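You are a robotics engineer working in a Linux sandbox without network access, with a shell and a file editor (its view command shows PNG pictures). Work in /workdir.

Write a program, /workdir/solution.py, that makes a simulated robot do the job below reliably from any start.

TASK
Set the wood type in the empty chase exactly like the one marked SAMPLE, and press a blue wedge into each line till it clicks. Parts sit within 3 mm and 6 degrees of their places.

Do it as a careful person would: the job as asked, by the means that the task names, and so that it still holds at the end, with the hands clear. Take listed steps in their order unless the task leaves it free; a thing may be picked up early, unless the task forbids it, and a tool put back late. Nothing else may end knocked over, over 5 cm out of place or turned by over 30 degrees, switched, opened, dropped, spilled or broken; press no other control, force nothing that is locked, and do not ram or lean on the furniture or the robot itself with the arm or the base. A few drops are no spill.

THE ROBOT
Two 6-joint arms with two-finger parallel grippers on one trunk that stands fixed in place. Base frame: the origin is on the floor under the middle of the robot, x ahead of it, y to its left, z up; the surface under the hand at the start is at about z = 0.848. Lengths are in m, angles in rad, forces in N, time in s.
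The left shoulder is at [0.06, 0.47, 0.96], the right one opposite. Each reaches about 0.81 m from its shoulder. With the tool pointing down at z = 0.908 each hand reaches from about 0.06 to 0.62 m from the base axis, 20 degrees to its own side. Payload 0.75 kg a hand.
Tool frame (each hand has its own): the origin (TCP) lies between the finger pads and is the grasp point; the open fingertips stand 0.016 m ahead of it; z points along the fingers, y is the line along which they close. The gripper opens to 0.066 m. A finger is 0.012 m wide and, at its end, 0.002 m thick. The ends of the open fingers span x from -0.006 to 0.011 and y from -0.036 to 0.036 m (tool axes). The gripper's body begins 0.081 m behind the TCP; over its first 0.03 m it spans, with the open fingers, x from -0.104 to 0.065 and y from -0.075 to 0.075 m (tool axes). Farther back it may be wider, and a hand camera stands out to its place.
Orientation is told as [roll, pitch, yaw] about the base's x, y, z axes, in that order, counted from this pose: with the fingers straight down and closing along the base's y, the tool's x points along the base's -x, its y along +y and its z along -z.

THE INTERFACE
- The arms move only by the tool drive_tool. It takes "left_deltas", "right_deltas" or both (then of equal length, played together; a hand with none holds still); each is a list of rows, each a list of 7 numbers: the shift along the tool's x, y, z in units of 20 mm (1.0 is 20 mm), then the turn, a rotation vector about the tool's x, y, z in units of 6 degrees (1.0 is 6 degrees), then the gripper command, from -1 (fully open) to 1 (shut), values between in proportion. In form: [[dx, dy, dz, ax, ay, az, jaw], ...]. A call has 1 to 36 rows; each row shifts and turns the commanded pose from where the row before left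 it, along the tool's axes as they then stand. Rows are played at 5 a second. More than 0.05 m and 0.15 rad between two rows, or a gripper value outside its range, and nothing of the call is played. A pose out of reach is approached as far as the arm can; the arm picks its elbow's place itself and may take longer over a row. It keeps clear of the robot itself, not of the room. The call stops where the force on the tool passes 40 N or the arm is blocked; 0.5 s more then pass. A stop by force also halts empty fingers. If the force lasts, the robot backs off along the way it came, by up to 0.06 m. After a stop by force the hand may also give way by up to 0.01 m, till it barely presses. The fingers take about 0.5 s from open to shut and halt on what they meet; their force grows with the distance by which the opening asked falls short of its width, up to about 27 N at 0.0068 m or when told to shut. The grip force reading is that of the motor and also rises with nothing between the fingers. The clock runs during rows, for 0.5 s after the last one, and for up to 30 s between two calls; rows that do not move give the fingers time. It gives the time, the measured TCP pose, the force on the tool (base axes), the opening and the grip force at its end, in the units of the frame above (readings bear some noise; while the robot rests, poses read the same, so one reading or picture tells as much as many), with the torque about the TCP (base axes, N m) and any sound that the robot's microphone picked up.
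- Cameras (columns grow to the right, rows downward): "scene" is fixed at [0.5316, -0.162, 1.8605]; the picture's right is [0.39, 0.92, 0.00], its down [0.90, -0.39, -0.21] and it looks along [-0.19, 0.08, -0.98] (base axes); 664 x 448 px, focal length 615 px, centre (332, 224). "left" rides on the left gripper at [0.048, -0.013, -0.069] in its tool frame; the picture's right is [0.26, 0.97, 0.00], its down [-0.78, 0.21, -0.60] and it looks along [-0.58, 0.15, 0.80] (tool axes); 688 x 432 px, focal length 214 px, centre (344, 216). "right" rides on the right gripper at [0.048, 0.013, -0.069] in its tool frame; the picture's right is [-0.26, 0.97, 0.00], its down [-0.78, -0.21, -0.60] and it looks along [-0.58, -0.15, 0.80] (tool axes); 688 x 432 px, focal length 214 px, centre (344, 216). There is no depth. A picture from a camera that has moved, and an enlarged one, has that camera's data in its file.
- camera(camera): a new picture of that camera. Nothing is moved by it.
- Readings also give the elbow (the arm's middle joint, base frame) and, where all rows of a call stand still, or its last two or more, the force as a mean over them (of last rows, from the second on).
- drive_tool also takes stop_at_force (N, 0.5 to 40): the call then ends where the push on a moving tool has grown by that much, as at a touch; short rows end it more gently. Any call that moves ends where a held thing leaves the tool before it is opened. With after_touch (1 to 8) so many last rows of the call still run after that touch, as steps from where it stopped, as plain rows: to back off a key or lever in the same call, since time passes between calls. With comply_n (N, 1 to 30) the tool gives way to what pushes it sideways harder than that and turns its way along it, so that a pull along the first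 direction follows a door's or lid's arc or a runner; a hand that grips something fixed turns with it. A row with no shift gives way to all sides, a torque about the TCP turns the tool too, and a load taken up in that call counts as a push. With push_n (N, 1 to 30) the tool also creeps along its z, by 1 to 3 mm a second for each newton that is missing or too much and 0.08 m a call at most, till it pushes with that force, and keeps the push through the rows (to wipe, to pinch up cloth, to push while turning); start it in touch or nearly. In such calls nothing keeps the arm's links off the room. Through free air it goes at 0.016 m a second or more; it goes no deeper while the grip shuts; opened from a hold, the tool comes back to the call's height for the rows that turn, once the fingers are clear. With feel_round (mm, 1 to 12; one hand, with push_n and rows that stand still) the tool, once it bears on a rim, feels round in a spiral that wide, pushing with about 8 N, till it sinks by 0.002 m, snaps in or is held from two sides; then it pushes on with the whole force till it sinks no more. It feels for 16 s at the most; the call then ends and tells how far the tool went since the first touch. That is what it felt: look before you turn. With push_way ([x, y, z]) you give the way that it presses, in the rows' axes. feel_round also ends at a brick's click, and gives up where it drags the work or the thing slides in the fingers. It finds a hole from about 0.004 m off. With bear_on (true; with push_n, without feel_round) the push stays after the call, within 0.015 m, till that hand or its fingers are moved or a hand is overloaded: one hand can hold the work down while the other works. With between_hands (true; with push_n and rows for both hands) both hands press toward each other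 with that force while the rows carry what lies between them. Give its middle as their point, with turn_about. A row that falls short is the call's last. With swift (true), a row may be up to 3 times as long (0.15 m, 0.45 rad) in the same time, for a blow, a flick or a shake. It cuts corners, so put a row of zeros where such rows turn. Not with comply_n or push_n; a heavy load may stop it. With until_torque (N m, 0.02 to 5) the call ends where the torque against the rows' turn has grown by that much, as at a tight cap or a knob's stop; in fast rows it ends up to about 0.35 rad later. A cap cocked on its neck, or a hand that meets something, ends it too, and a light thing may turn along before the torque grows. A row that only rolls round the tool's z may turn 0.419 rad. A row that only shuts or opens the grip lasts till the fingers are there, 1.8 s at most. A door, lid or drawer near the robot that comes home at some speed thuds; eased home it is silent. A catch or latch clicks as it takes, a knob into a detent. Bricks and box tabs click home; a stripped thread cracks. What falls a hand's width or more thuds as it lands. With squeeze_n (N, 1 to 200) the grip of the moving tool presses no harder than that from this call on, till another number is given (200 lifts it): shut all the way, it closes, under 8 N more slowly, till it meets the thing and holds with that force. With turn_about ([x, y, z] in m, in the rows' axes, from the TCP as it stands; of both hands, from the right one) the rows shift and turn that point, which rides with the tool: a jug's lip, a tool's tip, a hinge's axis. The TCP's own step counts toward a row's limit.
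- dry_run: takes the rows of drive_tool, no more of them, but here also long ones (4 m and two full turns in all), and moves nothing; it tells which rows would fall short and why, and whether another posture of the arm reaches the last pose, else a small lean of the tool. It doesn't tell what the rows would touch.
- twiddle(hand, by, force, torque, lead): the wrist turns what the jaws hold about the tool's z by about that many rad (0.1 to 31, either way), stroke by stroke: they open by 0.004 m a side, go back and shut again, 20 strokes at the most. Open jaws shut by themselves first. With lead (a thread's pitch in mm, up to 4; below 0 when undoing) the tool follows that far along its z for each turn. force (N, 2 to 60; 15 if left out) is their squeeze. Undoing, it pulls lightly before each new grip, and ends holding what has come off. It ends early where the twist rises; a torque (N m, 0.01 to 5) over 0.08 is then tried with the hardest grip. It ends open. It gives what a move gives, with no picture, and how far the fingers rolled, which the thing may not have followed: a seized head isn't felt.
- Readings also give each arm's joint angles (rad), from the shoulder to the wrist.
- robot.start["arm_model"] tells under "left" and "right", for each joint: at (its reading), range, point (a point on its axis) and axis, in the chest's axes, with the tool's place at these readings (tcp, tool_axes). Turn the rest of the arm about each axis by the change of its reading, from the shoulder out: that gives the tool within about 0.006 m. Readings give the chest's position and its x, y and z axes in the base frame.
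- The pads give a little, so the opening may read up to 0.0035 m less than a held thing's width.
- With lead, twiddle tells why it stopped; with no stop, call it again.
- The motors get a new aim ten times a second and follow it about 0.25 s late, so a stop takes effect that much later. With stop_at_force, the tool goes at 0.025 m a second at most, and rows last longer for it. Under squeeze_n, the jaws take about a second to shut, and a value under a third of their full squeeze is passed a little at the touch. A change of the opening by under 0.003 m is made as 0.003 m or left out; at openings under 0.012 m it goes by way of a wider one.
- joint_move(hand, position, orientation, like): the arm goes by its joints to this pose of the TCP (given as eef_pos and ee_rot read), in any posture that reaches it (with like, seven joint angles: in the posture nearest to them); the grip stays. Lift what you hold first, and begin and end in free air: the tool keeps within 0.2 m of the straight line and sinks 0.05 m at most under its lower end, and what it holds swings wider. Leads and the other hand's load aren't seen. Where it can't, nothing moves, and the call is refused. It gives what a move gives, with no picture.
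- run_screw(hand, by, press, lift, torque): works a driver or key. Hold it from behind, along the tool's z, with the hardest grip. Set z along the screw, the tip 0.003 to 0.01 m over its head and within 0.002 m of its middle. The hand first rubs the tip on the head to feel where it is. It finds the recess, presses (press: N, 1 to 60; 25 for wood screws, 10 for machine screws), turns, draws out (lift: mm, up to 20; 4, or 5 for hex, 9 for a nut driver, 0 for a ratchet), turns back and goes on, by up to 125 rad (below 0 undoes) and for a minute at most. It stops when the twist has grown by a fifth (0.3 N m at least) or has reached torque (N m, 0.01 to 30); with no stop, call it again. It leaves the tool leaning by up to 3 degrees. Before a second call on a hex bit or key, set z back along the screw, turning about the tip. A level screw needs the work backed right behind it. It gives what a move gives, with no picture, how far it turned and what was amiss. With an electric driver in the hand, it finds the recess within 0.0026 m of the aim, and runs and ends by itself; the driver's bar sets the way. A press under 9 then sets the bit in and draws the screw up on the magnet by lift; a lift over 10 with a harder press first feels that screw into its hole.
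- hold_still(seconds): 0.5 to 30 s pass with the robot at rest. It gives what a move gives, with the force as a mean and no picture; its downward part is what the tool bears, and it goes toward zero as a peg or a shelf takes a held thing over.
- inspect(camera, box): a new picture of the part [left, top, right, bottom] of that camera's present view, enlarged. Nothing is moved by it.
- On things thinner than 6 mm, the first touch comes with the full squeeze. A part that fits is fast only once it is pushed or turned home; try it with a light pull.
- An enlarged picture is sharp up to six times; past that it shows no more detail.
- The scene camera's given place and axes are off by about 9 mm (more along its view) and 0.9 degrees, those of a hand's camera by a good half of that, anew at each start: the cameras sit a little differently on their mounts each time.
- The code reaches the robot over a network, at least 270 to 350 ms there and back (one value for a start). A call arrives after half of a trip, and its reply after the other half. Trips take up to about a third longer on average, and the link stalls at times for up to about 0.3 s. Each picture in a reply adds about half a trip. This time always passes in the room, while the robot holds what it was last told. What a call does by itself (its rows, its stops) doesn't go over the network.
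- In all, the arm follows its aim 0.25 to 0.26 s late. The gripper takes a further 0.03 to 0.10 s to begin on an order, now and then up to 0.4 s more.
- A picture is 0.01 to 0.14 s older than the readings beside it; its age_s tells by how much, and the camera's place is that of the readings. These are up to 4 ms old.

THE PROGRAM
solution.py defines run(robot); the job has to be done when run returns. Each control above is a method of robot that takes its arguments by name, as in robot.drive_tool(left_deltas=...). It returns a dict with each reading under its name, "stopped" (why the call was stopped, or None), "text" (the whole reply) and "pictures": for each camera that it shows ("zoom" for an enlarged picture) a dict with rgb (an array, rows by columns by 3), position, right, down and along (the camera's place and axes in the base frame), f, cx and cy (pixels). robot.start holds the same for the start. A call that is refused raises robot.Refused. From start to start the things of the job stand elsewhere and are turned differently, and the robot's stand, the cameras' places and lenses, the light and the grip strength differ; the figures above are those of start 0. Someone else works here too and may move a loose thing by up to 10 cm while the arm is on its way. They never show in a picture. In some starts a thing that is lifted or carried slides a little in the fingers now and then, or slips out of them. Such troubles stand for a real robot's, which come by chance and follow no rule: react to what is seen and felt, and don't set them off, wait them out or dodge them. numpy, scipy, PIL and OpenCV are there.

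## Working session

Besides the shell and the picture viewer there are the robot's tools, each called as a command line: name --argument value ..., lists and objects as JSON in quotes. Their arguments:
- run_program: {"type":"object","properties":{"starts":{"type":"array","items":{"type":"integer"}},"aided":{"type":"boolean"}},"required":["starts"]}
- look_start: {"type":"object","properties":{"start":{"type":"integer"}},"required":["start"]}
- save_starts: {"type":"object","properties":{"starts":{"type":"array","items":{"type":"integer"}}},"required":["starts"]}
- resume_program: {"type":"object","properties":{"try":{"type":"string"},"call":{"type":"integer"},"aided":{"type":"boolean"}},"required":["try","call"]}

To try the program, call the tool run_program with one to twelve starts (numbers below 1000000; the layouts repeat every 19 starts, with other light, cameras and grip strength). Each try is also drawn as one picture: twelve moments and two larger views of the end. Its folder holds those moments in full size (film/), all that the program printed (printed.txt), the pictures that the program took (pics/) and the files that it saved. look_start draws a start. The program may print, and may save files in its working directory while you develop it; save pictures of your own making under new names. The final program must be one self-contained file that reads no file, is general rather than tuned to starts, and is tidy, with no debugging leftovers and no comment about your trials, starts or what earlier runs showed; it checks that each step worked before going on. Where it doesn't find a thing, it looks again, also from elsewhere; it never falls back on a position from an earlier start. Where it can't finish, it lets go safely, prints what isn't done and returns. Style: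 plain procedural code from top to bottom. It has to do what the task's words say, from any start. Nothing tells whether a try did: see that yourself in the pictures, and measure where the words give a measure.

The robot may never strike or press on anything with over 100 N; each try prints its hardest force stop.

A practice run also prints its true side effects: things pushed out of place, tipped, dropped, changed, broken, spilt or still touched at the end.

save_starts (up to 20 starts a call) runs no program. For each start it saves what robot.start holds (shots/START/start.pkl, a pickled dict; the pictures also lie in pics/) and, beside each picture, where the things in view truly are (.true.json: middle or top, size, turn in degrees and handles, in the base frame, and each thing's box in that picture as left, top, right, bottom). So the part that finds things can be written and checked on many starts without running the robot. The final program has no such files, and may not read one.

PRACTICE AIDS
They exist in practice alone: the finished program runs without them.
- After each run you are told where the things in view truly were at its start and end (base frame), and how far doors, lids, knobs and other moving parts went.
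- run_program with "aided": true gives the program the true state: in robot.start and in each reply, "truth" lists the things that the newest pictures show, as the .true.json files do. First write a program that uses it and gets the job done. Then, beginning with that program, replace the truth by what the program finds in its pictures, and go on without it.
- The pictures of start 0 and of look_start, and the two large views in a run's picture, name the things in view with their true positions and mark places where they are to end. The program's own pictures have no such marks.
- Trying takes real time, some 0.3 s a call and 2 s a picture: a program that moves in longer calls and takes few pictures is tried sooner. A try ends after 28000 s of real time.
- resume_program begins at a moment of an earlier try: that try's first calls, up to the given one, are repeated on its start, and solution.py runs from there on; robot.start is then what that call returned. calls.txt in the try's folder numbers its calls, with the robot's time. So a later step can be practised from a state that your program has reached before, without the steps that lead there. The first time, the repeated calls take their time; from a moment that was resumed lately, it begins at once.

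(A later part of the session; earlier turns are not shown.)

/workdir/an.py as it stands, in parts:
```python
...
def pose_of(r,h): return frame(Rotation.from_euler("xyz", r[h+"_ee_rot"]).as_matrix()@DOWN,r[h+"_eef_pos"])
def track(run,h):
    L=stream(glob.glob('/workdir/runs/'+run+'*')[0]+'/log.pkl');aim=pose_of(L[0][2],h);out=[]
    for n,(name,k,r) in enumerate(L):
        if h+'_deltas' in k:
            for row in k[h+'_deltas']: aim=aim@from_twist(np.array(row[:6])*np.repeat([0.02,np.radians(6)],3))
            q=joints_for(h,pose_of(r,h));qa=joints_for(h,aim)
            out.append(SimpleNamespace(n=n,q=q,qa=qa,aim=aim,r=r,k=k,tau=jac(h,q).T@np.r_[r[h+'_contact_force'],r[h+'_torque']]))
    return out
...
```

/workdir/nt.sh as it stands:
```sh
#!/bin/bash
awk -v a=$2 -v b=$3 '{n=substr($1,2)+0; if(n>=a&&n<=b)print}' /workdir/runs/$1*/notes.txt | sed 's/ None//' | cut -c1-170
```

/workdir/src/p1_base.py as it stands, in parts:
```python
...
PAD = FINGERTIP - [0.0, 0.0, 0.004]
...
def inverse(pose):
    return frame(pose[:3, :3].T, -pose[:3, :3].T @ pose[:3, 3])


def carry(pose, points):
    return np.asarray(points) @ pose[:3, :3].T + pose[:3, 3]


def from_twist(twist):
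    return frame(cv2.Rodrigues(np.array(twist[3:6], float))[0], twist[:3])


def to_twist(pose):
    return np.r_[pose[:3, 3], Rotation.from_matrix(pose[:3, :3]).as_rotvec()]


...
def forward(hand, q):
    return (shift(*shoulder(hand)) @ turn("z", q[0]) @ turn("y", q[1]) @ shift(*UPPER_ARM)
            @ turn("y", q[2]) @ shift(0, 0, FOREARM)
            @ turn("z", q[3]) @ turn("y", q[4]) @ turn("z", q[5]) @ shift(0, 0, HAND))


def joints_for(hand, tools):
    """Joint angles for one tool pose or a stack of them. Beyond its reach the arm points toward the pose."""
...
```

```bash
cd /workdir && export OMP_NUM_THREADS=1; cat an.py | head -30; python3 - <<'E'
import sys;sys.argv=['x'];__name__='m'
exec(open('/workdir/an.py').read())
np.set_printoptions(precision=1,suppress=True,linewidth=190)
for run in('026_start3','026_start12'):
  L=open('/workdir/runs/%s/notes.txt'%run).read().split('\n')
  for i,l in enumerate(L):
    if 'did not get' in l:
        n=int(l.split()[0][1:]);j=i
        while 'STEP' not in L[j]: j-=1
        h=L[j].split()[2];print(L[j]);print(L[i-1]);T={s.n:s for s in track(run,h)}
        for k in range(int(L[i-1].split()[0][1:])-1,n+1):
            if k in T:
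                s=T[k];print(k,carry(forward(h,s.q),PAD)*1e3,s.q*1e3,(s.qa-s.q)*1e3,s.r[h+'_contact_force'],s.r[h+'_width'])
E
```

```text
import sys
exec(open('/workdir/showfit.py').read().split("if __name__")[0])
def jac(hand,q):
    T=forward(hand,q);J=[]
    for d in 1e-6*np.eye(6):
        t=to_twist(inverse(T)@forward(hand,q+d))/1e-6;J.append(np.r_[T[:3,:3]@t[:3],T[:3,:3]@t[3:]])
    return np.array(J).T
def pose_of(r,h): return frame(Rotation.from_euler("xyz", r[h+"_ee_rot"]).as_matrix()@DOWN,r[h+"_eef_pos"])
def track(run,h):
    L=stream(glob.glob('/workdir/runs/'+run+'*')[0]+'/log.pkl');aim=pose_of(L[0][2],h);out=[]
    for n,(name,k,r) in enumerate(L):
        if h+'_deltas' in k:
            for row in k[h+'_deltas']: aim=aim@from_twist(np.array(row[:6])*np.repeat([0.02,np.radians(6)],3))
            q=joints_for(h,pose_of(r,h));qa=joints_for(h,aim)
            out.append(SimpleNamespace(n=n,q=q,qa=qa,aim=aim,r=r,k=k,tau=jac(h,q).T@np.r_[r[h+'_contact_force'],r[h+'_torque']]))
    return out
class Fake:
    """scene camera replayed from the stored pictures of one stretch of calls without motion"""
    def __init__(s,run,n=None):
        run=glob.glob('/workdir/runs/'+run)[0];L=stream(run+'/log.pkl')
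        sc=[k for k,r in enumerate(L) if r[1].get('camera')=='scene']
        n=sc[0] if n is None else min(sc,key=lambda k:abs(k-n))
        while n-1 in sc: n-=1
        ks=[]
        while n in sc: ks.append(n);n+=1
        s.views=sorted([load_view(run,k) for k in ks],key=lambda v:v.f)
        s.start=L[0][2];s.p=s.start['pictures']['scene'];s.p['rgb']=cv2.imread(run+'/pics/000_scene.png')[:,:,::-1];s.last=[]
    def inspect(s,camera,box):
        _N[0]+=1
        H,W=s.p['rgb'].shape[:2];z=W/(box[2]-box[0]);p=dict(s.p);p['f']*=z;p['cx']=(p['cx']-box[0])*z;p['cy']=(p['cy']-box[1])*z
#644 STEP left 29.59 [546.4 243.7] [469.6 35.2] cost -1.34 tilt [28.6 28.6] False [-0.0 -0.0 1.0] [0.0 0.0 1.0]
#646 sight left 29.59 blur 2.16 [0.2 0.7 -0.8 -52.3 -9.6 -3.0] 0.97
645 [534.8 233.4 888.1] [ -268.9   472.4  1585.9  -670.8   845.1 -1379.1] [-18.9  20.7 -75.1  65.5  66.3 -76.7] [-3.0, 1.1, 3.4] 0.0448
647 [540.  233.1 878.2] [ -262.7   522.5  1530.6  -659.4   889.8 -1409. ] [-13.8  23.5 -79.9  62.3  72.1 -66.6] [-14.6, 2.2, 3.5] 0.0448
648 [540.5 234.8 877.1] [ -260.7   526.3  1524.6  -649.5   896.1 -1410.7] [-15.   19.6 -79.9  58.4  71.6 -71.2] [-14.1, 2.9, 0.0] 0.0448
649 [540.3 235.4 880.2] [ -259.9   517.7  1529.   -649.4   895.1 -1408.7] [-16.6 -16.5 -89.   63.   77.8 -78.2] [4.5, -2.5, -7.0] 0.0448
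#654 STEP left 29.59 [419.0 139.5] [469.6 35.2] cost -1.34 tilt [28.6 28.6] False [0.0 -0.0 1.0] [0.0 0.0 1.0]
#656 sight left 29.59 blur 2.14 [-0.3 -0.6 1.2 6.3 -5.7 -5.2] 0.91
655 [408.7 129.4 890. ] [ -626.5   280.3  1884.1  -617.7   590.8 -1704. ] [ -9.9   6.6 -58.5  67.2  74.2 -73.7] [-2.7, 2.7, 4.5] 0.0448
657 [413.5 125.5 884.7] [ -627.3   299.7  1884.2  -658.2   555.1 -1651. ] [ -1.7   5.5 -51.7  69.2  75.5 -72.6] [1.2, -2.0, 5.6] 0.0448
658 [416.3 128.1 889.5] [ -619.8   287.6  1889.   -662.4   550.4 -1643.1] [ -4.6 -26.5 -59.2  78.1  80.8 -85.5] [8.5, -7.0, -6.2] 0.0448
659 [415.8 129.6 888.5] [ -619.2   286.9  1890.6  -652.4   553.2 -1654.6] [ -3.7 -25.8 -65.   73.7  84.2 -79.6] [5.5, -4.5, -6.5] 0.0448
#736 STEP left 19.18 [490.3 199.6] [469.6 35.1] cost -1.35 tilt [28.6 28.6] False [0.0 0.0 1.0] [0.0 0.0 1.0]
#739 sight left 19.18 blur 2.51 [0.2 -0.1 -1.8 -3.4 3.2 9.6] 0.97
738 [494.7 198.9 911.6] [-774.3  423.5 1580.2  659.6  984.6 1982.9] [ -4.7  19.4 -61.6 -32.2  54.7  75.6] [1.3, -1.1, 4.7] 0.0448
740 [495.5 199.9 892.2] [-767.8  452.5 1598.7  665.6  945.6 1950.9] [ -0.1  17.8 -58.7 -39.6  56.2  85.1] [1.8, -2.9, 4.3] 0.0448
741 [492.9 202.  889.8] [-766.1  447.7 1612.5  660.6  939.7 1958.7] [  0.8 -19.9 -66.1 -41.6  59.5  84.2] [10.6, -11.2, -3.4] 0.0448
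742 [492.4 202.3 889.5] [-765.1  446.5 1614.3  656.5  938.7 1961.2] [  1.3 -18.5 -66.1 -43.4  60.9  87.5] [6.0, -6.3, -5.1] 0.0448
#747 STEP left 19.18 [490.3 199.6] [469.6 35.0] cost -1.35 tilt [28.6 28.6] False [0.0 0.0 1.0] [0.0 0.0 1.0]
#750 sight left 19.18 blur 2.14 [0.3 -0.1 -0.9 -1.3 1.2 7.4] 0.97
749 [491.5 200.4 908.2] [-769.3  418.6 1591.6  636.6  977.8 2005.2] [ -4.8  18.  -61.2 -32.2  54.1  73.8] [1.0, -0.8, 4.3] 0.0448
751 [492.2 200.5 889. ] [-765.6  451.4 1604.1  643.7  945.5 1978.3] [  0.5  13.7 -55.6 -37.7  52.4  78.6] [1.4, -3.2, 4.3] 0.0448
752 [490.4 201.3 887.3] [-764.2  446.4 1616.3  639.9  934.8 1980.6] [  0.7 -23.  -63.8 -39.8  60.8  82.1] [10.3, -12.1, -1.6] 0.0448
753 [490.  202.2 886.9] [-761.8  445.8 1616.8  633.1  936.6 1992.5] [ -0.9 -21.9 -64.5 -38.2  66.3  75.5] [9.5, -9.0, -5.2] 0.0448
#758 STEP left 19.18 [490.3 199.6] [459.4 36.3] cost -0.51 tilt [28.6 28.6] False [0.0 0.0 1.0] [0.0 0.0 1.0]
#761 sight left 19.18 blur 2.35 [0.1 0.7 0.4 -2.1 0.1 4.1] 0.94
760 [479.  198.3 904. ] [-794.5  624.6 1238.1  532.5 1416.2  761.5] [ -7.7  29.5 -75.    0.2  64.8  48.5] [1.3, -0.5, 4.6] 0.0339
762 [483.2 199.7 887.7] [-788.   653.  1245.7  540.1 1385.5  749. ] [ -2.8  24.1 -65.5  -2.3  63.2  54.7] [0.7, -3.0, 5.3] 0.0339
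763 [482.4 201.  887.6] [-787.7  650.8 1251.   541.2 1386.5  750.2] [ -2.3  27.5 -71.6  -2.8  69.9  59.1] [-2.0, 1.8, 2.9] 0.0339
764 [482.6 201.6 886.7] [-786.2  653.7 1248.9  540.  1388.9  756.4] [ -3.   26.1 -84.7  -1.4  67.2  58.1] [-9.2, 8.6, -0.5] 0.0339
#768 STEP left 19.18 [490.3 199.6] [469.6 35.1] cost 0.14 tilt [28.6 28.6] False [0.0 0.0 1.0] [0.0 0.0 1.0]
#771 sight left 19.18 blur 2.13 [0.1 -0.1 1.5 2.0 -0.6 3.3] 0.97
770 [490.5 198.2 909.2] [-770.5  416.9 1587.3  624.4  979.3 2039.9] [ -4.8  19.8 -59.2 -28.6  53.5  68. ] [2.6, -2.6, 5.0] 0.0448
772 [490.6 199.7 892.1] [-765.   439.6 1609.2  631.8  941.8 2017.9] [ -1.5  21.8 -62.2 -33.   60.4  74.6] [0.9, -3.2, 4.7] 0.0448
773 [490.3 200.2 889.9] [-764.1  443.4 1609.9  630.4  941.2 2018.2] [ -1.5  18.6 -60.9 -35.5  61.1  79.7] [1.8, -1.4, 5.6] 0.0448
774 [488.9 200.9 889.8] [-763.8  439.2 1615.5  626.2  940.2 2027.3] [ -0.8 -17.9 -64.2 -35.3  61.9  76.2] [11.1, -10.9, -4.2] 0.0448
#847 STEP left 24.35 [493.4 246.9] [469.6 34.9] cost -1.35 tilt [28.6 28.6] False [-0.0 0.0 1.0] [0.0 0.0 1.0]
#849 sight left 24.35 blur 2.37 [0.3 0.1 -0.6 3.3 -5.5 -6.6] 0.96
848 [489.5 229.7 904. ] [ -314.5   316.   1780.9  -673.8   772.8 -1448.3] [-16.2  16.5 -75.5  65.8  67.3 -73.7] [-4.4, 2.5, 4.3] 0.0448
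850 [493.5 230.2 891.5] [ -309.    343.2  1791.7  -714.8   736.7 -1389.6] [-10.9  12.7 -59.1  78.1  58.5 -89.8] [1.7, -1.0, 4.9] 0.0448
851 [491.8 231.7 891.1] [ -306.9   336.   1806.4  -724.7   728.  -1382. ] [ -13.   -23.8  -67.7   92.6   61.4 -102.1] [13.9, -5.4, -3.1] 0.0448
852 [491.3 233.9 891.1] [ -307.2   328.5  1816.1  -714.9   716.6 -1388.1] [ -13.2  -20.9  -72.1   87.9   67.4 -101.1] [12.1, -3.8, -4.5] 0.0448
#856 STEP left 24.35 [493.4 246.9] [469.6 35.0] cost -1.35 tilt [28.6 28.6] False [-0.0 0.0 1.0] [0.0 0.0 1.0]
#858 sight left 24.35 blur 2.12 [0.2 0.1 0.3 4.1 -5.8 -6.3] 1.00
857 [490.3 232.  909.2] [ -315.8   295.4  1794.9  -665.1   751.2 -1461.5] [-17.2  20.8 -73.7  72.9  71.2 -81.4] [1.3, 0.6, 4.7] 0.0448
859 [492.1 234.  892.5] [ -308.5   326.6  1812.9  -706.7   716.2 -1402. ] [-13.3  15.1 -67.   86.4  65.4 -98.7] [0.5, -0.1, 4.7] 0.0448
860 [490.2 235.1 892.5] [ -307.9   320.2  1822.3  -707.5   713.4 -1400.2] [ -13.8  -19.4  -72.1   91.3   64.6 -104.9] [13.9, -3.9, -3.0] 0.0448
861 [490.6 236.8 891.8] [ -307.4   319.9  1822.1  -694.2   712.1 -1415.7] [-13.9 -18.9 -70.4  82.9  63.1 -94.3] [12.8, -2.8, -3.6] 0.0448
#897 STEP left 24.35 [493.4 246.9] [499.2 31.1] cost -0.89 tilt [28.6 28.6] False [-0.0 0.0 1.0] [0.0 0.0 1.0]
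#900 sight left 24.35 blur 2.44 [-0.1 0.3 -0.1 8.9 -0.6 5.8] 0.98
899 [488.2 248.5 903.9] [-707.4  581.9 1319.4  541.4 1409.5  709.4] [-12.7  35.7 -82.8   2.2  75.4  50.6] [2.9, -2.9, 5.0] 0.0451
901 [488.7 248.2 887.3] [-709.3  609.7 1332.3  550.2 1382.8  687.1] [-11.8  27.1 -69.3   1.6  62.7  57.5] [3.2, -3.0, 4.9] 0.0451
902 [486.7 247.4 885.1] [-711.3  608.9 1339.7  545.1 1377.7  688.4] [ -8.7 -13.  -72.2  -6.3  64.5  62.1] [14.7, -11.8, -2.6] 0.0451
903 [487.4 248.5 885.7] [-708.9  607.5 1340.2  546.  1377.3  697.3] [ -5.4 -13.3 -70.9   5.   63.1  58.2] [13.9, -13.4, -2.3] 0.0451
#907 STEP left 24.35 [493.4 246.9] [489.4 32.2] cost -0.65 tilt [28.6 28.6] False [-0.0 0.0 1.0] [0.0 0.0 1.0]
#909 sight left 24.35 blur 2.19 [0.3 0.0 0.5 2.0 -1.4 -4.9] 1.00
908 [489.6 230.7 906.9] [ -316.8   303.7  1789.4  -666.5   760.2 -1476.3] [-21.1  20.7 -81.5  68.9  70.6 -83.5] [-5.3, 2.4, 2.1] 0.0451
910 [493.5 232.2 893.6] [ -313.    331.4  1797.2  -688.4   726.7 -1445.6] [-15.3  15.7 -65.3  74.   61.8 -84.6] [1.4, -0.1, 5.2] 0.0451
911 [493.4 234.4 894. ] [ -310.6   323.3  1809.9  -692.8   712.8 -1438.9] [-15.9 -18.2 -71.9  83.3  70.  -96.2] [12.4, -5.3, -3.1] 0.0451
912 [493.  235.5 893.2] [ -309.5   323.8  1810.2  -686.4   715.3 -1443.2] [-16.2 -19.9 -68.4  82.4  65.4 -97.2] [14.6, -4.4, -2.1] 0.0451
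#1068 STEP left 29.59 [546.4 243.7] [490.1 32.2] cost -1.66 tilt [28.6 28.6] False [-0.0 -0.0 1.0] [0.0 0.0 1.0]
#1070 sight left 29.59 blur 2.28 [0.9 0.6 0.3 2.5 -6.2 -0.3] 0.89
1069 [544.1 228.8 903.5] [ -265.6   500.7  1479.4  -638.8   943.6 -1374.5] [-20.9  27.5 -87.3  47.4  71.9 -62.9] [-3.3, 0.3, 4.2] 0.0448
1071 [549.1 232.1 901.2] [ -256.4   501.2  1494.3  -661.6   909.6 -1336.6] [-19.5   3.1 -74.9  59.5  62.3 -83.4] [9.1, -3.0, 1.6] 0.0448
1072 [547.  230.4 897.7] [ -264.4   501.4  1502.3  -651.7   899.3 -1353.3] [-20.7   1.1 -77.2  54.8  66.9 -72. ] [10.5, -2.6, 0.5] 0.0448
1073 [548.  234.3 895.8] [ -257.    502.   1507.6  -653.1   895.5 -1349. ] [-18.9  -1.  -77.6  61.7  65.8 -81.8] [13.0, -3.0, 1.0] 0.0448
#1077 STEP left 29.59 [546.4 243.7] [489.5 32.4] cost -1.66 tilt [28.6 28.6] False [-0.0 -0.0 1.0] [0.0 0.0 1.0]
#1079 sight left 29.59 blur 2.11 [0.6 0.4 -0.8 7.1 -8.9 -3.3] 0.99
1078 [540.7 230.8 903.5] [ -267.9   483.7  1505.6  -632.2   926.2 -1385.8] [-22.5  30.9 -93.9  58.8  70.9 -75.9] [-2.2, 1.5, 4.0] 0.0448
1080 [545.4 232.8 888.7] [ -261.6   508.3  1521.8  -659.7   881.2 -1354.7] [-16.6  25.3 -81.5  55.6  70.1 -76.3] [3.3, -1.3, 4.5] 0.0448
1081 [545.  235.4 888.9] [ -259.7   501.8  1530.3  -652.8   875.2 -1352.8] [-17.6 -12.3 -85.7  65.1  74.2 -82.6] [16.5, -4.7, -3.3] 0.0448
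1082 [544.8 237.1 887.9] [ -259.2   501.8  1529.9  -641.    876.9 -1364.9] [-17.8 -13.9 -83.9  57.4  72.9 -75.5] [10.8, -2.7, -4.5] 0.0448
#1200 STEP left 24.35 [493.4 246.9] [489.7 32.4] cost -1.68 tilt [28.6 28.6] False [-0.0 0.0 1.0] [0.0 0.0 1.0]
#1202 sight left 24.35 blur 2.09 [0.0 0.3 -0.1 1.5 -3.8 -2.2] 0.94
1201 [494.1 234.4 906. ] [ -305.    308.6  1789.3  -681.4   752.  -1496.7] [-24.   23.2 -76.8  75.8  69.7 -88.4] [2.1, -0.1, 5.3] 0.0448
1203 [494.8 235.2 889.7] [ -302.2   338.2  1806.2  -716.    718.5 -1436.7] [ -19.1   16.4  -67.5   87.4   61.2 -102. ] [3.8, -1.0, 5.0] 0.0448
1204 [494.4 236.2 888.7] [ -302.1   337.8  1808.6  -709.9   716.9 -1453.1] [ -25.2  -24.8  -64.    85.5   58.5 -104.9] [15.4, -4.1, -3.2] 0.0448
1205 [493.1 237.1 889.1] [ -305.4   329.1  1818.5  -699.9   706.3 -1464.7] [-22.3 -20.9 -68.9  80.4  65.4 -98.3] [14.7, -3.6, -3.9] 0.0448
#1233 STEP left 24.35 [435.2 174.1] [417.7 98.9] cost -1.29 tilt [28.6 28.6] False [0.0 -0.0 1.0] [0.0 0.0 1.0]
#1235 sight left 24.35 blur 2.53 [0.0 -0.7 0.3 -5.0 0.7 2.1] 0.98
1234 [426.7 175.3 903.5] [-910.1  601.8 1295.3  531.9 1489.7  583. ] [ -5.7  31.4 -80.1  -5.   63.9  56.5] [2.1, -2.4, 5.0] 0.0448
1236 [428.4 174.5 886.1] [-907.8  626.3 1312.   532.8 1449.7  569.3] [  0.6  25.2 -74.9 -15.2  63.3  66.3] [0.9, -1.9, 4.6] 0.0448
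1237 [427.6 175.6 884. ] [-902.5  625.9 1315.3  519.5 1446.7  584.9] [ -1.9 -12.7 -76.9  -6.1  64.8  56.6] [7.3, -11.5, -3.9] 0.0448
1238 [428.8 175.9 884.6] [-900.2  623.1 1317.3  520.2 1441.1  587.8] [ -3.6 -11.4 -79.   -6.7  69.8  59. ] [11.3, -15.6, -2.9] 0.0448
#1579 STEP left 16.00 [465.7 89.9] [410.8 101.8] cost -0.04 tilt [28.6 28.6] False [0.0 -0.0 1.0] [0.0 0.0 1.0]
#1582 sight left 16.00 blur 2.33 [1.3 0.7 2.1 1.5 1.6 2.9] 0.98
1581 [461.8  87.9 903.9] [-959.1  634.3 1226.9  575.1 1190.3 1956.7] [ -6.1  32.6 -79.9 -23.1  62.8  60.3] [2.5, -3.7, 5.4] 0.0308
1583 [464.5  89.7 888.8] [-955.4  657.1 1240.7  589.4 1165.3 1947.7] [ -1.6  28.8 -78.7 -27.8  61.6  66. ] [-0.7, -0.6, 4.0] 0.0308
1584 [462.9  89.  886.3] [-955.1  659.7 1240.2  577.7 1164.5 1948.5] [ -0.5 -16.8 -73.6 -31.9  61.   71.3] [8.1, -13.4, -2.9] 0.0308
1585 [461.8  90.9 886.5] [-953.7  649.8 1256.8  577.2 1155.8 1952.1] [ -1.  -10.3 -86.3 -31.4  68.5  72.9] [11.0, -18.1, -2.2] 0.0308
#591 STEP left 19.28 [425.9 47.5] [471.8 71.7] cost 4.47 tilt [30.0 -39.4] False [-1.0 -0.0 0.0] [-0.4 0.0 0.9]
#594 astray left 19.28 blur 2.47 [0.4 -0.6 0.3 3.5 -15.4 -6.7] 0.99
593 [410.   60.8 910.1] [-1067.5   770.8   952.2   524.2  1534.3  1303.5] [ -1.9  64.9 -94.3   5.7  74.8  37.5] [-0.3, 0.3, 3.0] 0.0451
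595 [412.   60.1 893.6] [-1059.8   788.1   969.8   510.2  1497.4  1301.3] [   4.1   64.3 -102.    -1.8   78.9   49.9] [-4.9, 7.1, 1.5] 0.0451
596 [411.4  61.3 891. ] [-1059.7   792.    972.    510.2  1500.3  1312.3] [   5.8   64.5 -109.8   -3.1   88.1   45.2] [-9.2, 16.6, -1.3] 0.0451
597 [411.2  61.8 890.8] [-1058.9   796.7   963.9   508.3  1510.2  1319.1] [   6.6   62.5 -106.9   -2.3   80.1   44. ] [-7.6, 12.3, -0.4] 0.0451
#828 STEP left 27.28 [373.8 164.1] [395.3 56.5] cost -0.01 tilt [28.6 28.6] False [-0.0 0.0 1.0] [0.0 0.0 1.0]
#830 sight left 27.28 blur 2.25 [0.0 0.7 0.8 -0.4 -0.5 1.2] 0.99
829 [368.  168.  911.3] [ -621.8    76.6  2090.1  -583.8   568.4 -1731.7] [ -20.5   29.4  -49.   103.4   47.3 -115. ] [1.2, 0.5, 4.5] 0.0448
831 [368.5 166.8 894.7] [ -624.5   109.8  2116.9  -648.4   509.1 -1664.7] [ -18.4   18.2  -45.8  137.2   53.  -153.7] [1.8, -0.7, 4.6] 0.0448
832 [368.8 170.5 897.4] [ -620.2    95.4  2125.9  -637.    506.3 -1680. ] [ -14.8  -10.5  -51.5  132.5   54.9 -145.2] [10.5, -6.7, -3.6] 0.0448
833 [366.7 168.6 897. ] [ -626.4    95.4  2127.9  -640.6   503.9 -1677.5] [ -17.7  -12.3  -53.1  141.2   57.3 -153.1] [8.6, -5.5, -3.3] 0.0448
#1057 STEP left 24.75 [441.0 247.8] [375.6 57.7] cost -1.89 tilt [28.6 28.6] False [-0.0 -0.0 1.0] [0.0 0.0 1.0]
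#1060 sight left 24.75 blur 2.52 [-1.9 1.4 -2.8 3.8 5.5 11.5] 0.99
1059 [446.2 260.7 919.1] [-758.1  205.9 1895.   713.   935.6 1903.2] [-11.1  32.  -49.9 -12.4  70.1  39.2] [1.6, -0.2, 5.1] 0.0448
1061 [446.1 262.  898.1] [-755.4  247.2 1912.4  732.5  903.4 1856.8] [ -4.2  23.7 -42.2 -21.2  70.7  56.1] [0.0, -1.2, 4.8] 0.0448
1062 [444.5 265.6 897.6] [-752.2  244.3 1917.5  728.8  911.1 1861.5] [ -6.5 -11.4 -44.1 -24.1  79.3  57.6] [8.5, -7.5, -4.3] 0.0448
1063 [442.9 264.2 897.6] [-751.7  236.1 1925.9  719.7  896.7 1872.7] [ -6.7  -3.1 -51.3 -20.2  76.1  51.7] [8.1, -9.4, -3.7] 0.0448
#1071 STEP left 24.75 [441.0 247.8] [375.6 57.7] cost -1.89 tilt [28.6 28.6] False [-0.0 -0.0 1.0] [0.0 0.0 1.0]
#1074 sight left 24.75 blur 2.14 [-0.4 0.2 -1.5 2.8 2.8 9.0] 0.97
1073 [441.5 261.9 913.1] [-757.   209.4 1903.   690.7  936.2 1921. ] [ -9.   30.  -51.7 -11.5  73.4  42.1] [0.8, -0.4, 4.8] 0.0448
1075 [442.2 262.6 896. ] [-752.3  245.1 1912.7  700.2  908.7 1890.3] [ -4.9  27.5 -43.5 -10.6  70.1  46. ] [0.5, -1.8, 4.8] 0.0448
1076 [441.  263.7 895.9] [-751.6  239.8 1920.7  700.7  904.4 1892.7] [ -5.6  -3.8 -49.5 -14.8  73.9  49. ] [6.3, -8.3, -4.6] 0.0448
1077 [442.4 264.4 896.6] [-750.5  247.4 1906.1  696.1  923.2 1903.2] [ -7.1  25.7 -54.  -14.   71.4  43.7] [-7.1, 7.5, 0.1] 0.0448
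#1250 STEP left 30.94 [374.9 219.5] [365.7 58.2] cost -1.97 tilt [28.6 28.6] False [-0.0 0.0 1.0] [0.0 0.0 1.0]
#1252 sight left 30.94 blur 2.38 [0.0 0.4 0.3 -8.1 2.0 -2.5] 0.98
1251 [373.1 226.3 918.9] [ -365.5   261.   1800.7  -592.1  1256.7 -1492.1] [-20.9  25.1 -36.4  41.4  32.3 -62.7] [2.0, -0.2, 5.5] 0.0451
1253 [373.3 227.8 898.7] [ -364.5   299.1  1818.1  -593.8  1221.5 -1479. ] [-13.1  18.1 -36.1  49.4  33.3 -75.6] [1.6, -0.8, 5.6] 0.0451
1254 [372.8 230.  896.7] [ -363.2   296.9  1825.6  -586.6  1214.5 -1484. ] [-14.2 -15.1 -39.4  47.8  37.2 -76.1] [12.0, -4.9, -2.7] 0.0451
1255 [373.1 231.  896.1] [ -362.7   296.7  1826.4  -582.2  1212.4 -1488.5] [-14.9 -16.  -38.7  46.9  38.3 -76.9] [10.6, -5.0, -2.8] 0.0451
#1261 STEP left 30.94 [374.9 219.5] [365.6 58.2] cost -1.97 tilt [28.6 28.6] False [-0.0 0.0 1.0] [0.0 0.0 1.0]
#1263 sight left 30.94 blur 2.17 [0.1 -0.3 0.7 -6.2 -0.1 -4.0] 0.98
1262 [369.1 224.5 912. ] [ -465.2   -11.7  2207.1  -691.9   609.1 -1477.1] [ -23.3   14.1  -41.9  125.3   39.6 -133.2] [1.7, 1.5, 5.4] 0.0451
1264 [369.9 225.3 897.6] [ -459.3    23.2  2223.1  -744.1   579.5 -1413.2] [ -18.4   10.7  -38.8  141.7   31.6 -157.9] [1.2, -0.5, 5.8] 0.0451
1265 [370.7 225.2 900.4] [ -461.9    14.1  2225.2  -740.4   571.4 -1419.4] [ -25.3  -15.6  -58.1  142.9   37.8 -156.9] [0.6, 0.6, -6.3] 0.0451
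1266 [372.2 224.7 900.1] [ -463.6    17.8  2221.5  -735.9   566.8 -1426.6] [ -22.6   15.   -55.9  143.8   42.3 -155.1] [-6.2, 4.7, 0.9] 0.0451
#1534 STEP left 16.00 [378.5 272.5] [365.7 58.2] cost -1.96 tilt [28.6 28.6] False [0.0 -0.0 1.0] [0.0 0.0 1.0]
#1536 sight left 16.00 blur 2.21 [-0.2 -0.1 0.8 -2.8 -0.1 -2.8] 1.00
1535 [373.6 280.3 911.6] [ -284.4   -63.   2269.9  -737.5   689.  -1289.3] [ -31.4    5.   -52.9  134.3   45.2 -155.2] [1.0, 2.0, 5.1] 0.0451
1537 [374.8 279.6 896.9] [ -281.9   -19.3  2278.2  -779.3   664.7 -1232.7] [ -31.1   -7.7  -41.1  145.3   29.5 -172.6] [1.1, 0.3, 4.0] 0.0451
1538 [374.8 280.4 900.2] [ -283.    -34.   2284.2  -776.    656.9 -1238.6] [ -32.   -28.1  -46.7  147.6   34.9 -172.4] [9.8, -3.1, -3.5] 0.0451
1539 [377.7 280.6 903. ] [ -282.5   -36.3  2274.7  -764.8   658.6 -1254. ] [ -33.7  -26.1  -55.8  141.7   32.9 -162.5] [1.5, 0.1, -8.3] 0.0451
#1669 STEP left 24.75 [488.3 -64.6] [509.7 136.2] cost 0.66 tilt [28.6 28.6] False [-0.0 -0.0 1.0] [0.0 0.0 1.0]
#1672 astray left 24.75 blur 2.33 [-2.9 0.2 0.7 37.8 135.8 2.4] 0.85
1671 [486.4 -44.4 910.1] [-940.1  834.1  839.9  222.   955.2 2286.5] [ -4.   67.  -95.9  -1.2  81.7  14.7] [0.7, 0.3, 4.5] 0.04
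1673 [485.9 -41.3 897.6] [-974.5  904.5  743.4  345.  1068.2 2271. ] [  -4.5   77.8 -131.    -5.6   95.7   36.4] [-12.7, 20.4, -1.5] 0.04
1674 [483.5 -42.8 894. ] [-976.2  912.   737.3  334.3 1073.  2277.6] [  -2.7   75.6 -130.   -14.2   96.3   36.4] [-12.8, 20.0, -1.6] 0.04
1675 [482.6 -42.1 891.3] [-975.7  913.9  739.6  329.3 1075.5 2278.6] [   3.4   78.7 -137.2  -13.6   99.    41. ] [-2.7, 1.8, 2.7] 0.04
#1680 STEP left 16.00 [386.8 77.9] [365.7 58.3] cost -0.38 tilt [28.6 28.6] False [0.0 -0.0 1.0] [0.0 0.0 1.0]
#1683 sight left 16.00 blur 2.39 [-0.3 -0.4 0.2 1.5 -8.9 -5.6] 0.97
1682 [393.9  92.2 911.5] [-948.   266.4 1815.4  420.6  585.3 2002.7] [-11.1  29.3 -46.5 -20.7  76.5  27.3] [2.0, -1.4, 5.3] 0.031
1684 [391.4  95.7 896.7] [-944.4  274.8 1863.4  452.1  520.9 1976.1] [ -4.1  33.8 -55.5 -43.5  80.2  51.4] [0.4, -1.4, 4.8] 0.031
1685 [388.4  98.  896.6] [-946.3  266.7 1873.1  447.6  525.5 1979.3] [-10.    3.2 -64.8 -45.5  88.3  54.4] [7.6, -9.1, -4.6] 0.031
1686 [390.8  93.  900.4] [-947.6  274.  1847.9  433.3  538.4 1996.4] [ -8.6  33.  -60.8 -36.2  75.3  42.3] [-6.5, 9.6, -0.5] 0.031
```

```bash
cd /workdir && export OMP_NUM_THREADS=1; python3 - <<'E'
import sys;sys.argv=['x'];__name__='m'
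exec(open('/workdir/an.py').read())
np.set_printoptions(precision=0,suppress=True,linewidth=190)
for run,h in(('026_start3','left'),('026_start3','right'),('025_start111','left'),('025_start111','right'),('025_start104','left')):
    T=track(run,h);print(run,h)
    P=[s for s in T if np.linalg.norm(pose_of(s.r,h)[:2,3]-((0.3,0.58) if h=='left' else (0.12,-0.22)))<0.04]
    for s in P[::max(1,len(P)//9)]:
        F=pose_of(s.r,h);print(s.n,(F[:3,3]-s.aim[:3,3])*1e3,to_twist(F@inverse(s.aim))[3:]*1e3,(s.qa-s.q)*1e3)
E
```

```text
026_start3 left
7 [ 2.  1. -4.] [ 2.  4. -5.] [  4. -11.  -3.  -4.  11.  -1.]
172 [-0. -0. -5.] [ 3. 20. -5.] [  9. -12.  -8. -11.   2.   5.]
303 [-1. -1. -5.] [ 4. 20. -1.] [ 10.  -8. -10. -12.   3.   9.]
441 [-1. -2.  2.] [10. -4. -1.] [12. 11. -4. -7.  1. 11.]
660 [-13.   4. -25.] [-35. -26.  21.] [ -66.   34. -113.   42.   89.  -46.]
765 [-13.   7. -34.] [-48.  -4.  10.] [ -75.   14. -126.   43.   94.  -68.]
881 [-15.   4. -25.] [-33. -27.  18.] [ -66.   45. -124.   39.   90.  -47.]
1012 [-15.   7. -27.] [-32. -24.  12.] [ -73.   37. -123.   36.   93.  -64.]
1150 [-16.   5. -25.] [-34. -27.  17.] [ -72.   45. -127.   40.   91.  -56.]
1337 [-16.   6. -26.] [-29. -26.   9.] [ -72.   45. -127.   34.   92.  -65.]
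1587 [-15.   7. -26.] [-34. -28.   7.] [ -77.   42. -124.   40.   92.  -72.]
026_start3 right
14 [-0. -4. -1.] [ 4. -9.  1.] [ -3.  17. -18.   8.   6.  -4.]
532 [ 3.  3. -3.] [-0. -4. -4.] [  5. -11.  -2.   4.  14.   2.]
733 [ 1.  3. -2.] [ 1. -7. -3.] [ -3. -10.   2.   7.  11.  -6.]
962 [ 2.  3. -2.] [-5. -8.  2.] [ -1. -13.   4.   8.   6.   1.]
1130 [ 2.  3. -1.] [ 5. -7. -1.] [-1. -6.  0.  6. 12. -2.]
1290 [ 4.  4. -4.] [ 2. -8. -6.] [  5. -13.  -2.   8.  18.  -1.]
1380 [ 3.  2. -2.] [ 1. -6. -6.] [ 8. -7. -2.  5. 12.  2.]
1539 [ 3.  1. -4.] [-0. -8.  0.] [ 6. -7. -8.  8. 16.  6.]
1622 [ 2.  2. -3.] [  2. -10.  -1.] [ 0. -5. -7.  9. 16. -1.]
1681 [ 3.  3. -3.] [ -3. -10.  -0.] [  1. -13.  -0.  10.  13.   1.]
025_start111 left
7 [ 3.  2. -4.] [-29.   2.   0.] [-19. -24.   9.  26.   1. -21.]
81 [-5. -3. -5.] [-24.  -3.   4.] [-16.  13. -29.  24.  10. -14.]
129 [-5. -1. -3.] [-20.  -6.  -2.] [-18.  14. -23.  22.   8. -22.]
176 [-1. -5. -2.] [-21.  -7.   1.] [  1.   7. -14.  22.   5.   0.]
240 [ 0. -1. -2.] [-21.  -3.  -1.] [-11.  -4.  -4.  21.   3. -14.]
282 [-4.  0.  1.] [-19.  -5.  -3.] [-20.   9.  -5.  19.  -6. -25.]
324 [-1.  3.  1.] [-21.  -3.   1.] [-25.  -5.   7.  20.  -8. -26.]
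368 [-2. -2. -2.] [-22.  -5.  -3.] [-11.   5. -10.  23.   1. -16.]
436 [-2. -2. -4.] [-19.  -7.  -0.] [-11.   9. -20.  21.  11. -13.]
483 [-3. -2. -6.] [-19.  -4.  -5.] [-12.   9. -28.  19.  15. -18.]
527 [-2. -1. -3.] [-23.  -9.   2.] [-17.   6. -16.  25.   9. -18.]
574 [ 2.  1. -4.] [-23.  -3.  -3.] [-18. -13.  -2.  22.   8. -23.]
640 [-3. -2. -4.] [-21.  -6.   2.] [-13.   8. -21.  21.  10. -12.]
683 [-4. -3. -1.] [-20. -11.   0.] [-13.  18. -21.  23.   5. -15.]
729 [-3. -4. -4.] [-15.  -5.  -0.] [ -2.  14. -26.  16.  11.  -3.]
828 [-5. -2. -1.] [-18.  -8.  -0.] [-14.  19. -21.  20.   2. -17.]
025_start111 right
14 [-2. -1.  3.] [ 9. -8. -0.] [ -9.  14.  -3.   6.  -1. -10.]
157 [ 3.  1. -2.] [ 1. -2. -4.] [ 6. -7. -1.  2.  9.  3.]
221 [ 6.  5. -0.] [ 1. -1. -6.] [ 17. -20.  16.   0.   6.  12.]
305 [ 4.  5. -2.] [ 1. -2. -5.] [  8. -18.   9.   2.  10.   4.]
391 [3. 1. 1.] [ 7. -2. -5.] [10.  1.  1. -0.  6.  5.]
462 [ 0.  1. -1.] [ 3. -2. -4.] [-2. -2. -1.  2.  8. -6.]
551 [ 3.  4. -3.] [ 2. -5. -4.] [  3. -15.   3.   4.  15.  -1.]
619 [ 1.  6. -1.] [ 1. -5. -1.] [ -6. -19.  12.   5.  10.  -8.]
710 [ 1.  6. -1.] [-1. -5. -4.] [ -6. -20.  14.   5.   7. -10.]
769 [ 1.  5. -1.] [-2. -5. -4.] [ -7. -16.  10.   6.   7. -11.]
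807 [ 2.  4. -1.] [ 0. -6. -6.] [ -2. -13.   9.   6.   6.  -7.]
873 [ 1.  5. 18.] [100. -92. -14.] [-45.  74.   2.  54.  53. -62.]
025_start104 left
7 [ 2. -1. -5.] [-24.   1.   4.] [ -7. -15.  -4.  21.   8.  -6.]
99 [-4. -4. -4.] [-21.  -3.  -5.] [ -7.  12. -24.  20.   5. -14.]
192 [-1. -3. -3.] [-20.  -4.  -3.] [ -5.   3. -15.  20.   6. -10.]
297 [-1. -2. -0.] [-18.   1.   1.] [-6.  1. -2. 16. -8. -6.]
381 [-1. -4. -2.] [-16.  -7.  -3.] [ -2.   5. -12.  17.   5.  -7.]
490 [-3. -2. -3.] [-15.  -7.  -2.] [ -9.  10. -19.  17.   8. -14.]
578 [-2. -2. -2.] [-16.  -3.  -6.] [ -8.   6. -12.  15.   1. -16.]
662 [-3. -3. -1.] [-19.  -2.   1.] [ -8.  10. -15.  18.  -3.  -8.]
750 [-3. -2. -2.] [-12.  -7.   1.] [ -8.  13. -20.  15.   8.  -9.]
835 [-2. -1. -1.] [-17.  -1.  -4.] [-10.   3.  -8.  16.  -3. -16.]
```

```bash
cd /workdir && export OMP_NUM_THREADS=1; grep -h '!!' runs/026_start3/notes.txt runs/026_start12/notes.txt | cut -c1-420; sed -i "s|^            out.append(SimpleNamespace(n=n,q=q,qa=qa,aim=aim|            if r['stopped'] or 'out of reach' in r['text']: aim=forward(h,q)\n&|" an.py; python3 - <<'E'
import sys;sys.argv=['x'];__name__='m'
exec(open('/workdir/an.py').read())
np.set_printoptions(precision=0,suppress=True,linewidth=190)
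for run,h in(('026_start3','left'),('026_start12','left'),('025_start111','right')):
    T=track(run,h);print(run,h)
    P=[s for s in T if np.linalg.norm(pose_of(s.r,h)[:2,3]-((0.3,0.58) if h=='left' else (0.12,-0.22)))<0.04]
    for s in P[::max(1,len(P)//9)]+P[-1:]:
        F=pose_of(s.r,h);print(s.n,(F[:3,3]-s.aim[:3,3])*1e3,to_twist(F@inverse(s.aim))[3:]*1e3,(s.qa-s.q)*1e3)
E
```

```text
#559 !! None (left hand out of reach, approached as far as the arm can: row 1 (row 1: the arm can't take that pose from this posture; short by 0.0 m and 0.052 rad))
#1620 !! None (heard: snap)
#1659 !! None (heard: snap)
#1720 !! None (heard: snap)
#400 !! None (left hand out of reach, approached as far as the arm can: row 1 (row 1: the arm can't take that pose from this posture; short by 0.0 m and 0.052 rad))
#1759 !! None (heard: snap)
#1795 !! None (heard: snap)
#1852 !! None (heard: snap)
026_start3 left
7 [ 2.  1. -4.] [ 2.  4. -5.] [  4. -11.  -3.  -4.  11.  -1.]
172 [-0. -0. -5.] [ 3. 20. -5.] [  9. -12.  -8. -11.   2.   5.]
303 [-1. -1. -5.] [ 4. 20. -1.] [ 10.  -8. -10. -12.   3.   9.]
441 [-1. -2.  2.] [10. -4. -1.] [12. 11. -4. -7.  1. 11.]
660 [ -7.   5. -30.] [-29. -11.   3.] [ -51.    7. -108.   30.   99.  -47.]
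765 [ -6.   7. -39.] [-41.  11.  -7.] [ -59.  -12. -121.   31.  104.  -69.]
881 [ -9.   4. -30.] [-27. -12.   0.] [ -49.   19. -118.   27.   99.  -48.]
1012 [ -9.   7. -32.] [-25.  -9.  -5.] [ -57.   11. -118.   24.  102.  -65.]
1150 [-10.   6. -31.] [-28. -12.  -0.] [ -56.   19. -121.   28.  101.  -57.]
1337 [-10.   7. -31.] [-22. -11.  -8.] [ -55.   18. -121.   22.  101.  -66.]
1587 [ -9.   7. -31.] [-28. -13. -11.] [ -61.   15. -119.   28.  101.  -74.]
1587 [ -9.   7. -31.] [-28. -13. -11.] [ -61.   15. -119.   28.  101.  -74.]
026_start12 left
7 [ 0. -4. -8.] [-31.   2.  -2.] [ -7.  -8. -21.  27.  14. -13.]
175 [-0. -2. -3.] [-21.  -9.  -3.] [ -9.   3. -12.  23.   8. -13.]
309 [-0. -3. -3.] [-18. -11.  -7.] [ -6.   6. -14.  21.  10. -14.]
465 [ -3.   9. -31.] [-21. -11. -12.] [-53.  -7. -98.  24. 114. -61.]
599 [ -3.  10. -31.] [-23. -13.  -9.] [-55.  -7. -97.  27. 107. -61.]
820 [ -5.   9. -26.] [-25. -12.   5.] [-60.  -0. -86.  27.  86. -54.]
1024 [ -3.  12. -31.] [-25.  -9.   3.] [-63. -14. -89.  27. 102. -58.]
1187 [ -4.  10. -30.] [-20. -13.  -5.] [-57.  -3. -98.  24. 102. -63.]
1382 [ -2.   9. -30.] [-29. -11.  -6.] [-56. -13. -88.  31. 101. -59.]
1589 [ -3.   9. -30.] [-28. -13.  -3.] [-57.  -7. -93.  31. 102. -54.]
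1818 [ -5.   8. -29.] [-31.  -3.  -1.] [-55.  -5. -91.  29.  85. -55.]
025_start111 right
14 [-2. -1.  3.] [ 9. -8. -0.] [ -9.  14.  -3.   6.  -1. -10.]
157 [ 3.  1. -2.] [ 1. -2. -4.] [ 6. -7. -1.  2.  9.  3.]
221 [ 6.  5. -0.] [ 1. -1. -6.] [ 17. -20.  16.   0.   6.  12.]
305 [ 4.  5. -2.] [ 1. -2. -5.] [  8. -18.   9.   2.  10.   4.]
391 [3. 1. 1.] [ 7. -2. -5.] [10.  1.  1. -0.  6.  5.]
462 [ 0.  1. -1.] [ 3. -2. -4.] [-2. -2. -1.  2.  8. -6.]
551 [ 3.  4. -3.] [ 2. -5. -4.] [  3. -15.   3.   4.  15.  -1.]
619 [ 1.  6. -1.] [ 1. -5. -1.] [ -6. -19.  12.   5.  10.  -8.]
710 [ 1.  6. -1.] [-1. -5. -4.] [ -6. -20.  14.   5.   7. -10.]
769 [ 1.  5. -1.] [-2. -5. -4.] [ -7. -16.  10.   6.   7. -11.]
807 [ 2.  4. -1.] [ 0. -6. -6.] [ -2. -13.   9.   6.   6.  -7.]
873 [ 1.  2. -1.] [-2. -5. -4.] [-3. -9.  4.  6.  5. -6.]
873 [ 1.  2. -1.] [-2. -5. -4.] [-3. -9.  4.  6.  5. -6.]
```

```bash
cd /workdir && export OMP_NUM_THREADS=1; ./nt.sh 026_start3 553 562 | grep -v check; ./nt.sh 026_start12 394 404| grep -v check; python3 - <<'E'
import sys;sys.argv=['x'];__name__='m'
exec(open('/workdir/an.py').read())
np.set_printoptions(precision=0,suppress=True,linewidth=190)
for run,h,n in(('026_start3','left',559),('026_start12','left',400)):
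    T=[s for s in track(run,h) if n-4<=s.n<=n+3]
    for a,s in zip(T,T[1:]):
        F=pose_of(s.r,h);print(s.n,len(s.k['left_deltas']),'dt %.1f'%(s.r['t']-a.r['t']),F[:3,3]*1e3,s.q*1e3,s.qa*1e3)
        if s.n==n:
            print(s.r['text'][:900]);aim=a.aim
            for row in s.k['left_deltas']:
                aim=aim@from_twist(np.array(row[:6])*np.repeat([0.02,np.radians(6)],3));print('     ',aim[:3,3]*1e3,joints_for(h,aim)*1e3)
E
grep -l "out of reach" runs/*/notes.txt runs/*/printed.txt | head -20; grep -h "stopped in" runs/02[3-6]*/notes.txt | head -5
```

```text
#553 held left 31.99 [0.2 0.7 -0.4 4.8 0.9 -19.5] 0.95
#555 put -2.00 [3.8 3.4 17.3 24.0 -22.4 -4.1] (4.20 -1.10 15.60)
#556 put 2.00 [3.1 4.0 11.4 21.5 -20.3 -0.7] (0.90 0.80 13.40)
#557 put 6.00 [3.0 4.1 4.8 19.9 -18.3 5.2] (6.00 -4.70 12.10)
#558 put 10.00 [3.8 4.2 3.7 19.9 -22.3 9.1] (1.40 0.70 12.90)
#559 !! (left hand out of reach, approached as far as the arm can: row 1 (row 1: the arm can't take that pose from this posture; short by 0.0 m and 0.052 rad))
#559 SETBACK a pose is out of reach
#562 chase [425.1 -155.1 830.3] -84.05 0.94
#394 identify 27.00 [365.9 54.4 867.3] -93.71 [0.0 -0.0 1.0] [95.2 95.2] False False
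#394 survey 17 missing 1
#396 held left 19.28 [0.3 0.3 -1.6 1.1 -159.6 -2.2] 0.91
#398 put -2.00 [5.6 -0.7 11.0 5.9 24.1 -3.9] (2.30 -5.30 13.90)
#399 put 2.00 [5.5 0.9 10.9 14.7 17.1 2.7] (2.30 -3.80 18.20)
#400 !! (left hand out of reach, approached as far as the arm can: row 1 (row 1: the arm can't take that pose from this posture; short by 0.0 m and 0.052 rad))
#400 SETBACK a pose is out of reach
#403 chase [428.1 -111.3 843.3] -99.57 1.00
556 5 dt 1.8 [462.  36. 881.] [ -690.   750.  1095.  -467.  1073. -1936.] [ -696.   762.  1111.  -476.  1066. -1935.]
557 5 dt 1.8 [462.  36. 874.] [ -691.   758.  1103.  -468.  1058. -1936.] [ -697.   767.  1115.  -479.  1058. -1930.]
558 5 dt 1.8 [462.  35. 873.] [ -691.   759.  1107.  -472.  1051. -1936.] [ -696.   772.  1120.  -481.  1049. -1921.]
559 2 dt 2.1 [462.  36. 873.] [ -691.   759.  1106.  -471.  1054. -1940.] [ -696.   772.  1120.  -481.  1049. -1921.]
t: 1093.8
left_eef_pos: [0.4617, 0.0355, 0.8729]
left_ee_rot: [-0.002, 0.485, 1.438]
left_contact_force: [-5.7, 4.0, -0.6]
left_mean force: [-5.48, 4.6, -0.97]
left_torque: [-0.21, -0.22, 0.12]
left_width: 0.0448
left_gripper_force: 0.0
left_joint angles: [0.691, 0.759, 0.0, 1.107, 0.471, 1.052, 1.939]
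left_elbow: [0.2519, 0.311, 1.137]
left hand out of reach, approached as far as the arm can: row 1 (row 1: the arm can't take that pose from this posture; short by 0.0 m and 0.052 rad)
right_eef_pos: [0.1184, -0.2228, 1.0478]
right_ee_rot: [0.002, 0.033, -0.967]
right_contact_force: [3.6, 9.5, 3.3]
right_mean force: [3.74, 10.11, 2.94]
right_torque: [0.28, -0.01, 0.01]
right_width: 0.0448
right_gripper_force: 0.0
right_joint angles: [1.319, -0.361, 0.0, 1.979, 0.024, 1.499, 2.285]
right_elbow: [0.047, -0.5189, 1.262]
left joints allow a turn about the tool's z of: [4.887, -1.047]
chest pos
      [455.  35. 862.] [ -696.   772.  1120.  -481.  1049. -1921.]
      [455.  35. 862.] [ -696.   772.  1120.  -481.  1049. -1921.]
560 20 dt 4.9 [ 289.  583. 1016.] [  494.  -321.  2053.   -48.  1425. -1070.] [  440.  -310.  1939.   -19.  1528. -1129.]
398 6 dt 2.0 [412.  74. 887.] [ -664.   495.  1581.  -703.   827. -1724.] [ -650.   522.  1596.  -686.   812. -1723.]
399 4 dt 1.7 [413.  74. 887.] [ -663.   493.  1589.  -714.   812. -1713.] [ -650.   528.  1600.  -692.   804. -1713.]
400 2 dt 2.2 [414.  75. 887.] [ -661.   494.  1586.  -706.   818. -1721.] [ -650.   528.  1600.  -692.   804. -1713.]
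t: 816.2
left_eef_pos: [0.4139, 0.0748, 0.8866]
left_ee_rot: [-0.017, 0.613, 1.485]
left_contact_force: [-6.4, 4.1, -1.9]
left_mean force: [-5.66, 4.06, -1.0]
left_torque: [-0.12, -0.22, 0.23]
left_width: 0.0448
left_gripper_force: 0.1
left_joint angles: [0.661, 0.494, 0.0, 1.587, 0.707, 0.815, 1.719]
left_elbow: [0.213, 0.35, 1.1961]
left hand out of reach, approached as far as the arm can: row 1 (row 1: the arm can't take that pose from this posture; short by 0.0 m and 0.052 rad)
right_eef_pos: [0.1252, -0.2244, 1.0346]
right_ee_rot: [0.014, -0.007, -0.942]
right_contact_force: [-0.1, -5.4, -2.2]
right_mean force: [-0.3, -4.37, -2.5]
right_torque: [0.2, 0.01, 0.02]
right_width: 0.0461
right_gripper_force: 0.1
right_joint angles: [1.323, -0.346, 0.0, 2.011, -0.014, 1.471, 2.265]
right_elbow: [0.0489, -0.514, 1.2621]
left joints allow a turn about the tool's z of: [4.712, -1.222]
chest p
      [416.  85. 863.] [ -650.   528.  1600.  -692.   804. -1713.]
      [416.  85. 863.] [ -650.   528.  1600.  -692.   804. -1713.]
401 19 dt 4.7 [ 293.  607. 1015.] [  527.  -277.  2014.     6.  1408. -1046.] [  474.  -290.  1920.    39.  1514. -1102.]
runs/013_start7/notes.txt
runs/013_start8/notes.txt
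runs/014_start11/notes.txt
runs/017_start1/notes.txt
runs/018_start1/notes.txt
runs/026_start12/notes.txt
runs/026_start17/notes.txt
runs/026_start3/notes.txt
runs/026_start9/notes.txt
runs/026_start12/printed.txt
runs/026_start17/printed.txt
runs/026_start3/printed.txt
runs/026_start9/printed.txt
#872 !! stopped in row 2 (right hand): the force on the tool passed its limit at 40 N (the readings are from after the stop); the commanded pose is now the measured one (heard: snap stopped in row 2 (right hand): the force on the tool passed its limit at 40 N (the readings are from after the stop); the commanded pose is now the measured one)
#872 SETBACK stopped in row 2 (right hand): the force on the tool passed its limit at 40 N (t
#941 !! stopped in row 3 (right hand): the force on the tool passed its limit at 40 N (the readings are from after the stop); the commanded pose is now the measured one (stopped in row 3 (right hand): the force on the tool passed its limit at 40 N (the readings are from after the stop); the commanded pose is now the measured one)
#941 SETBACK stopped in row 3 (right hand): the force on the tool passed its limit at 40 N (t
#959 !! stopped in row 2 (right hand): the force on the tool passed its limit at 40 N (the readings are from after the stop); the commanded pose is now the measured one (heard: snap stopped in row 2 (right hand): the force on the tool passed its limit at 40 N (the readings are from after the stop); the commanded pose is now the measured one)
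```

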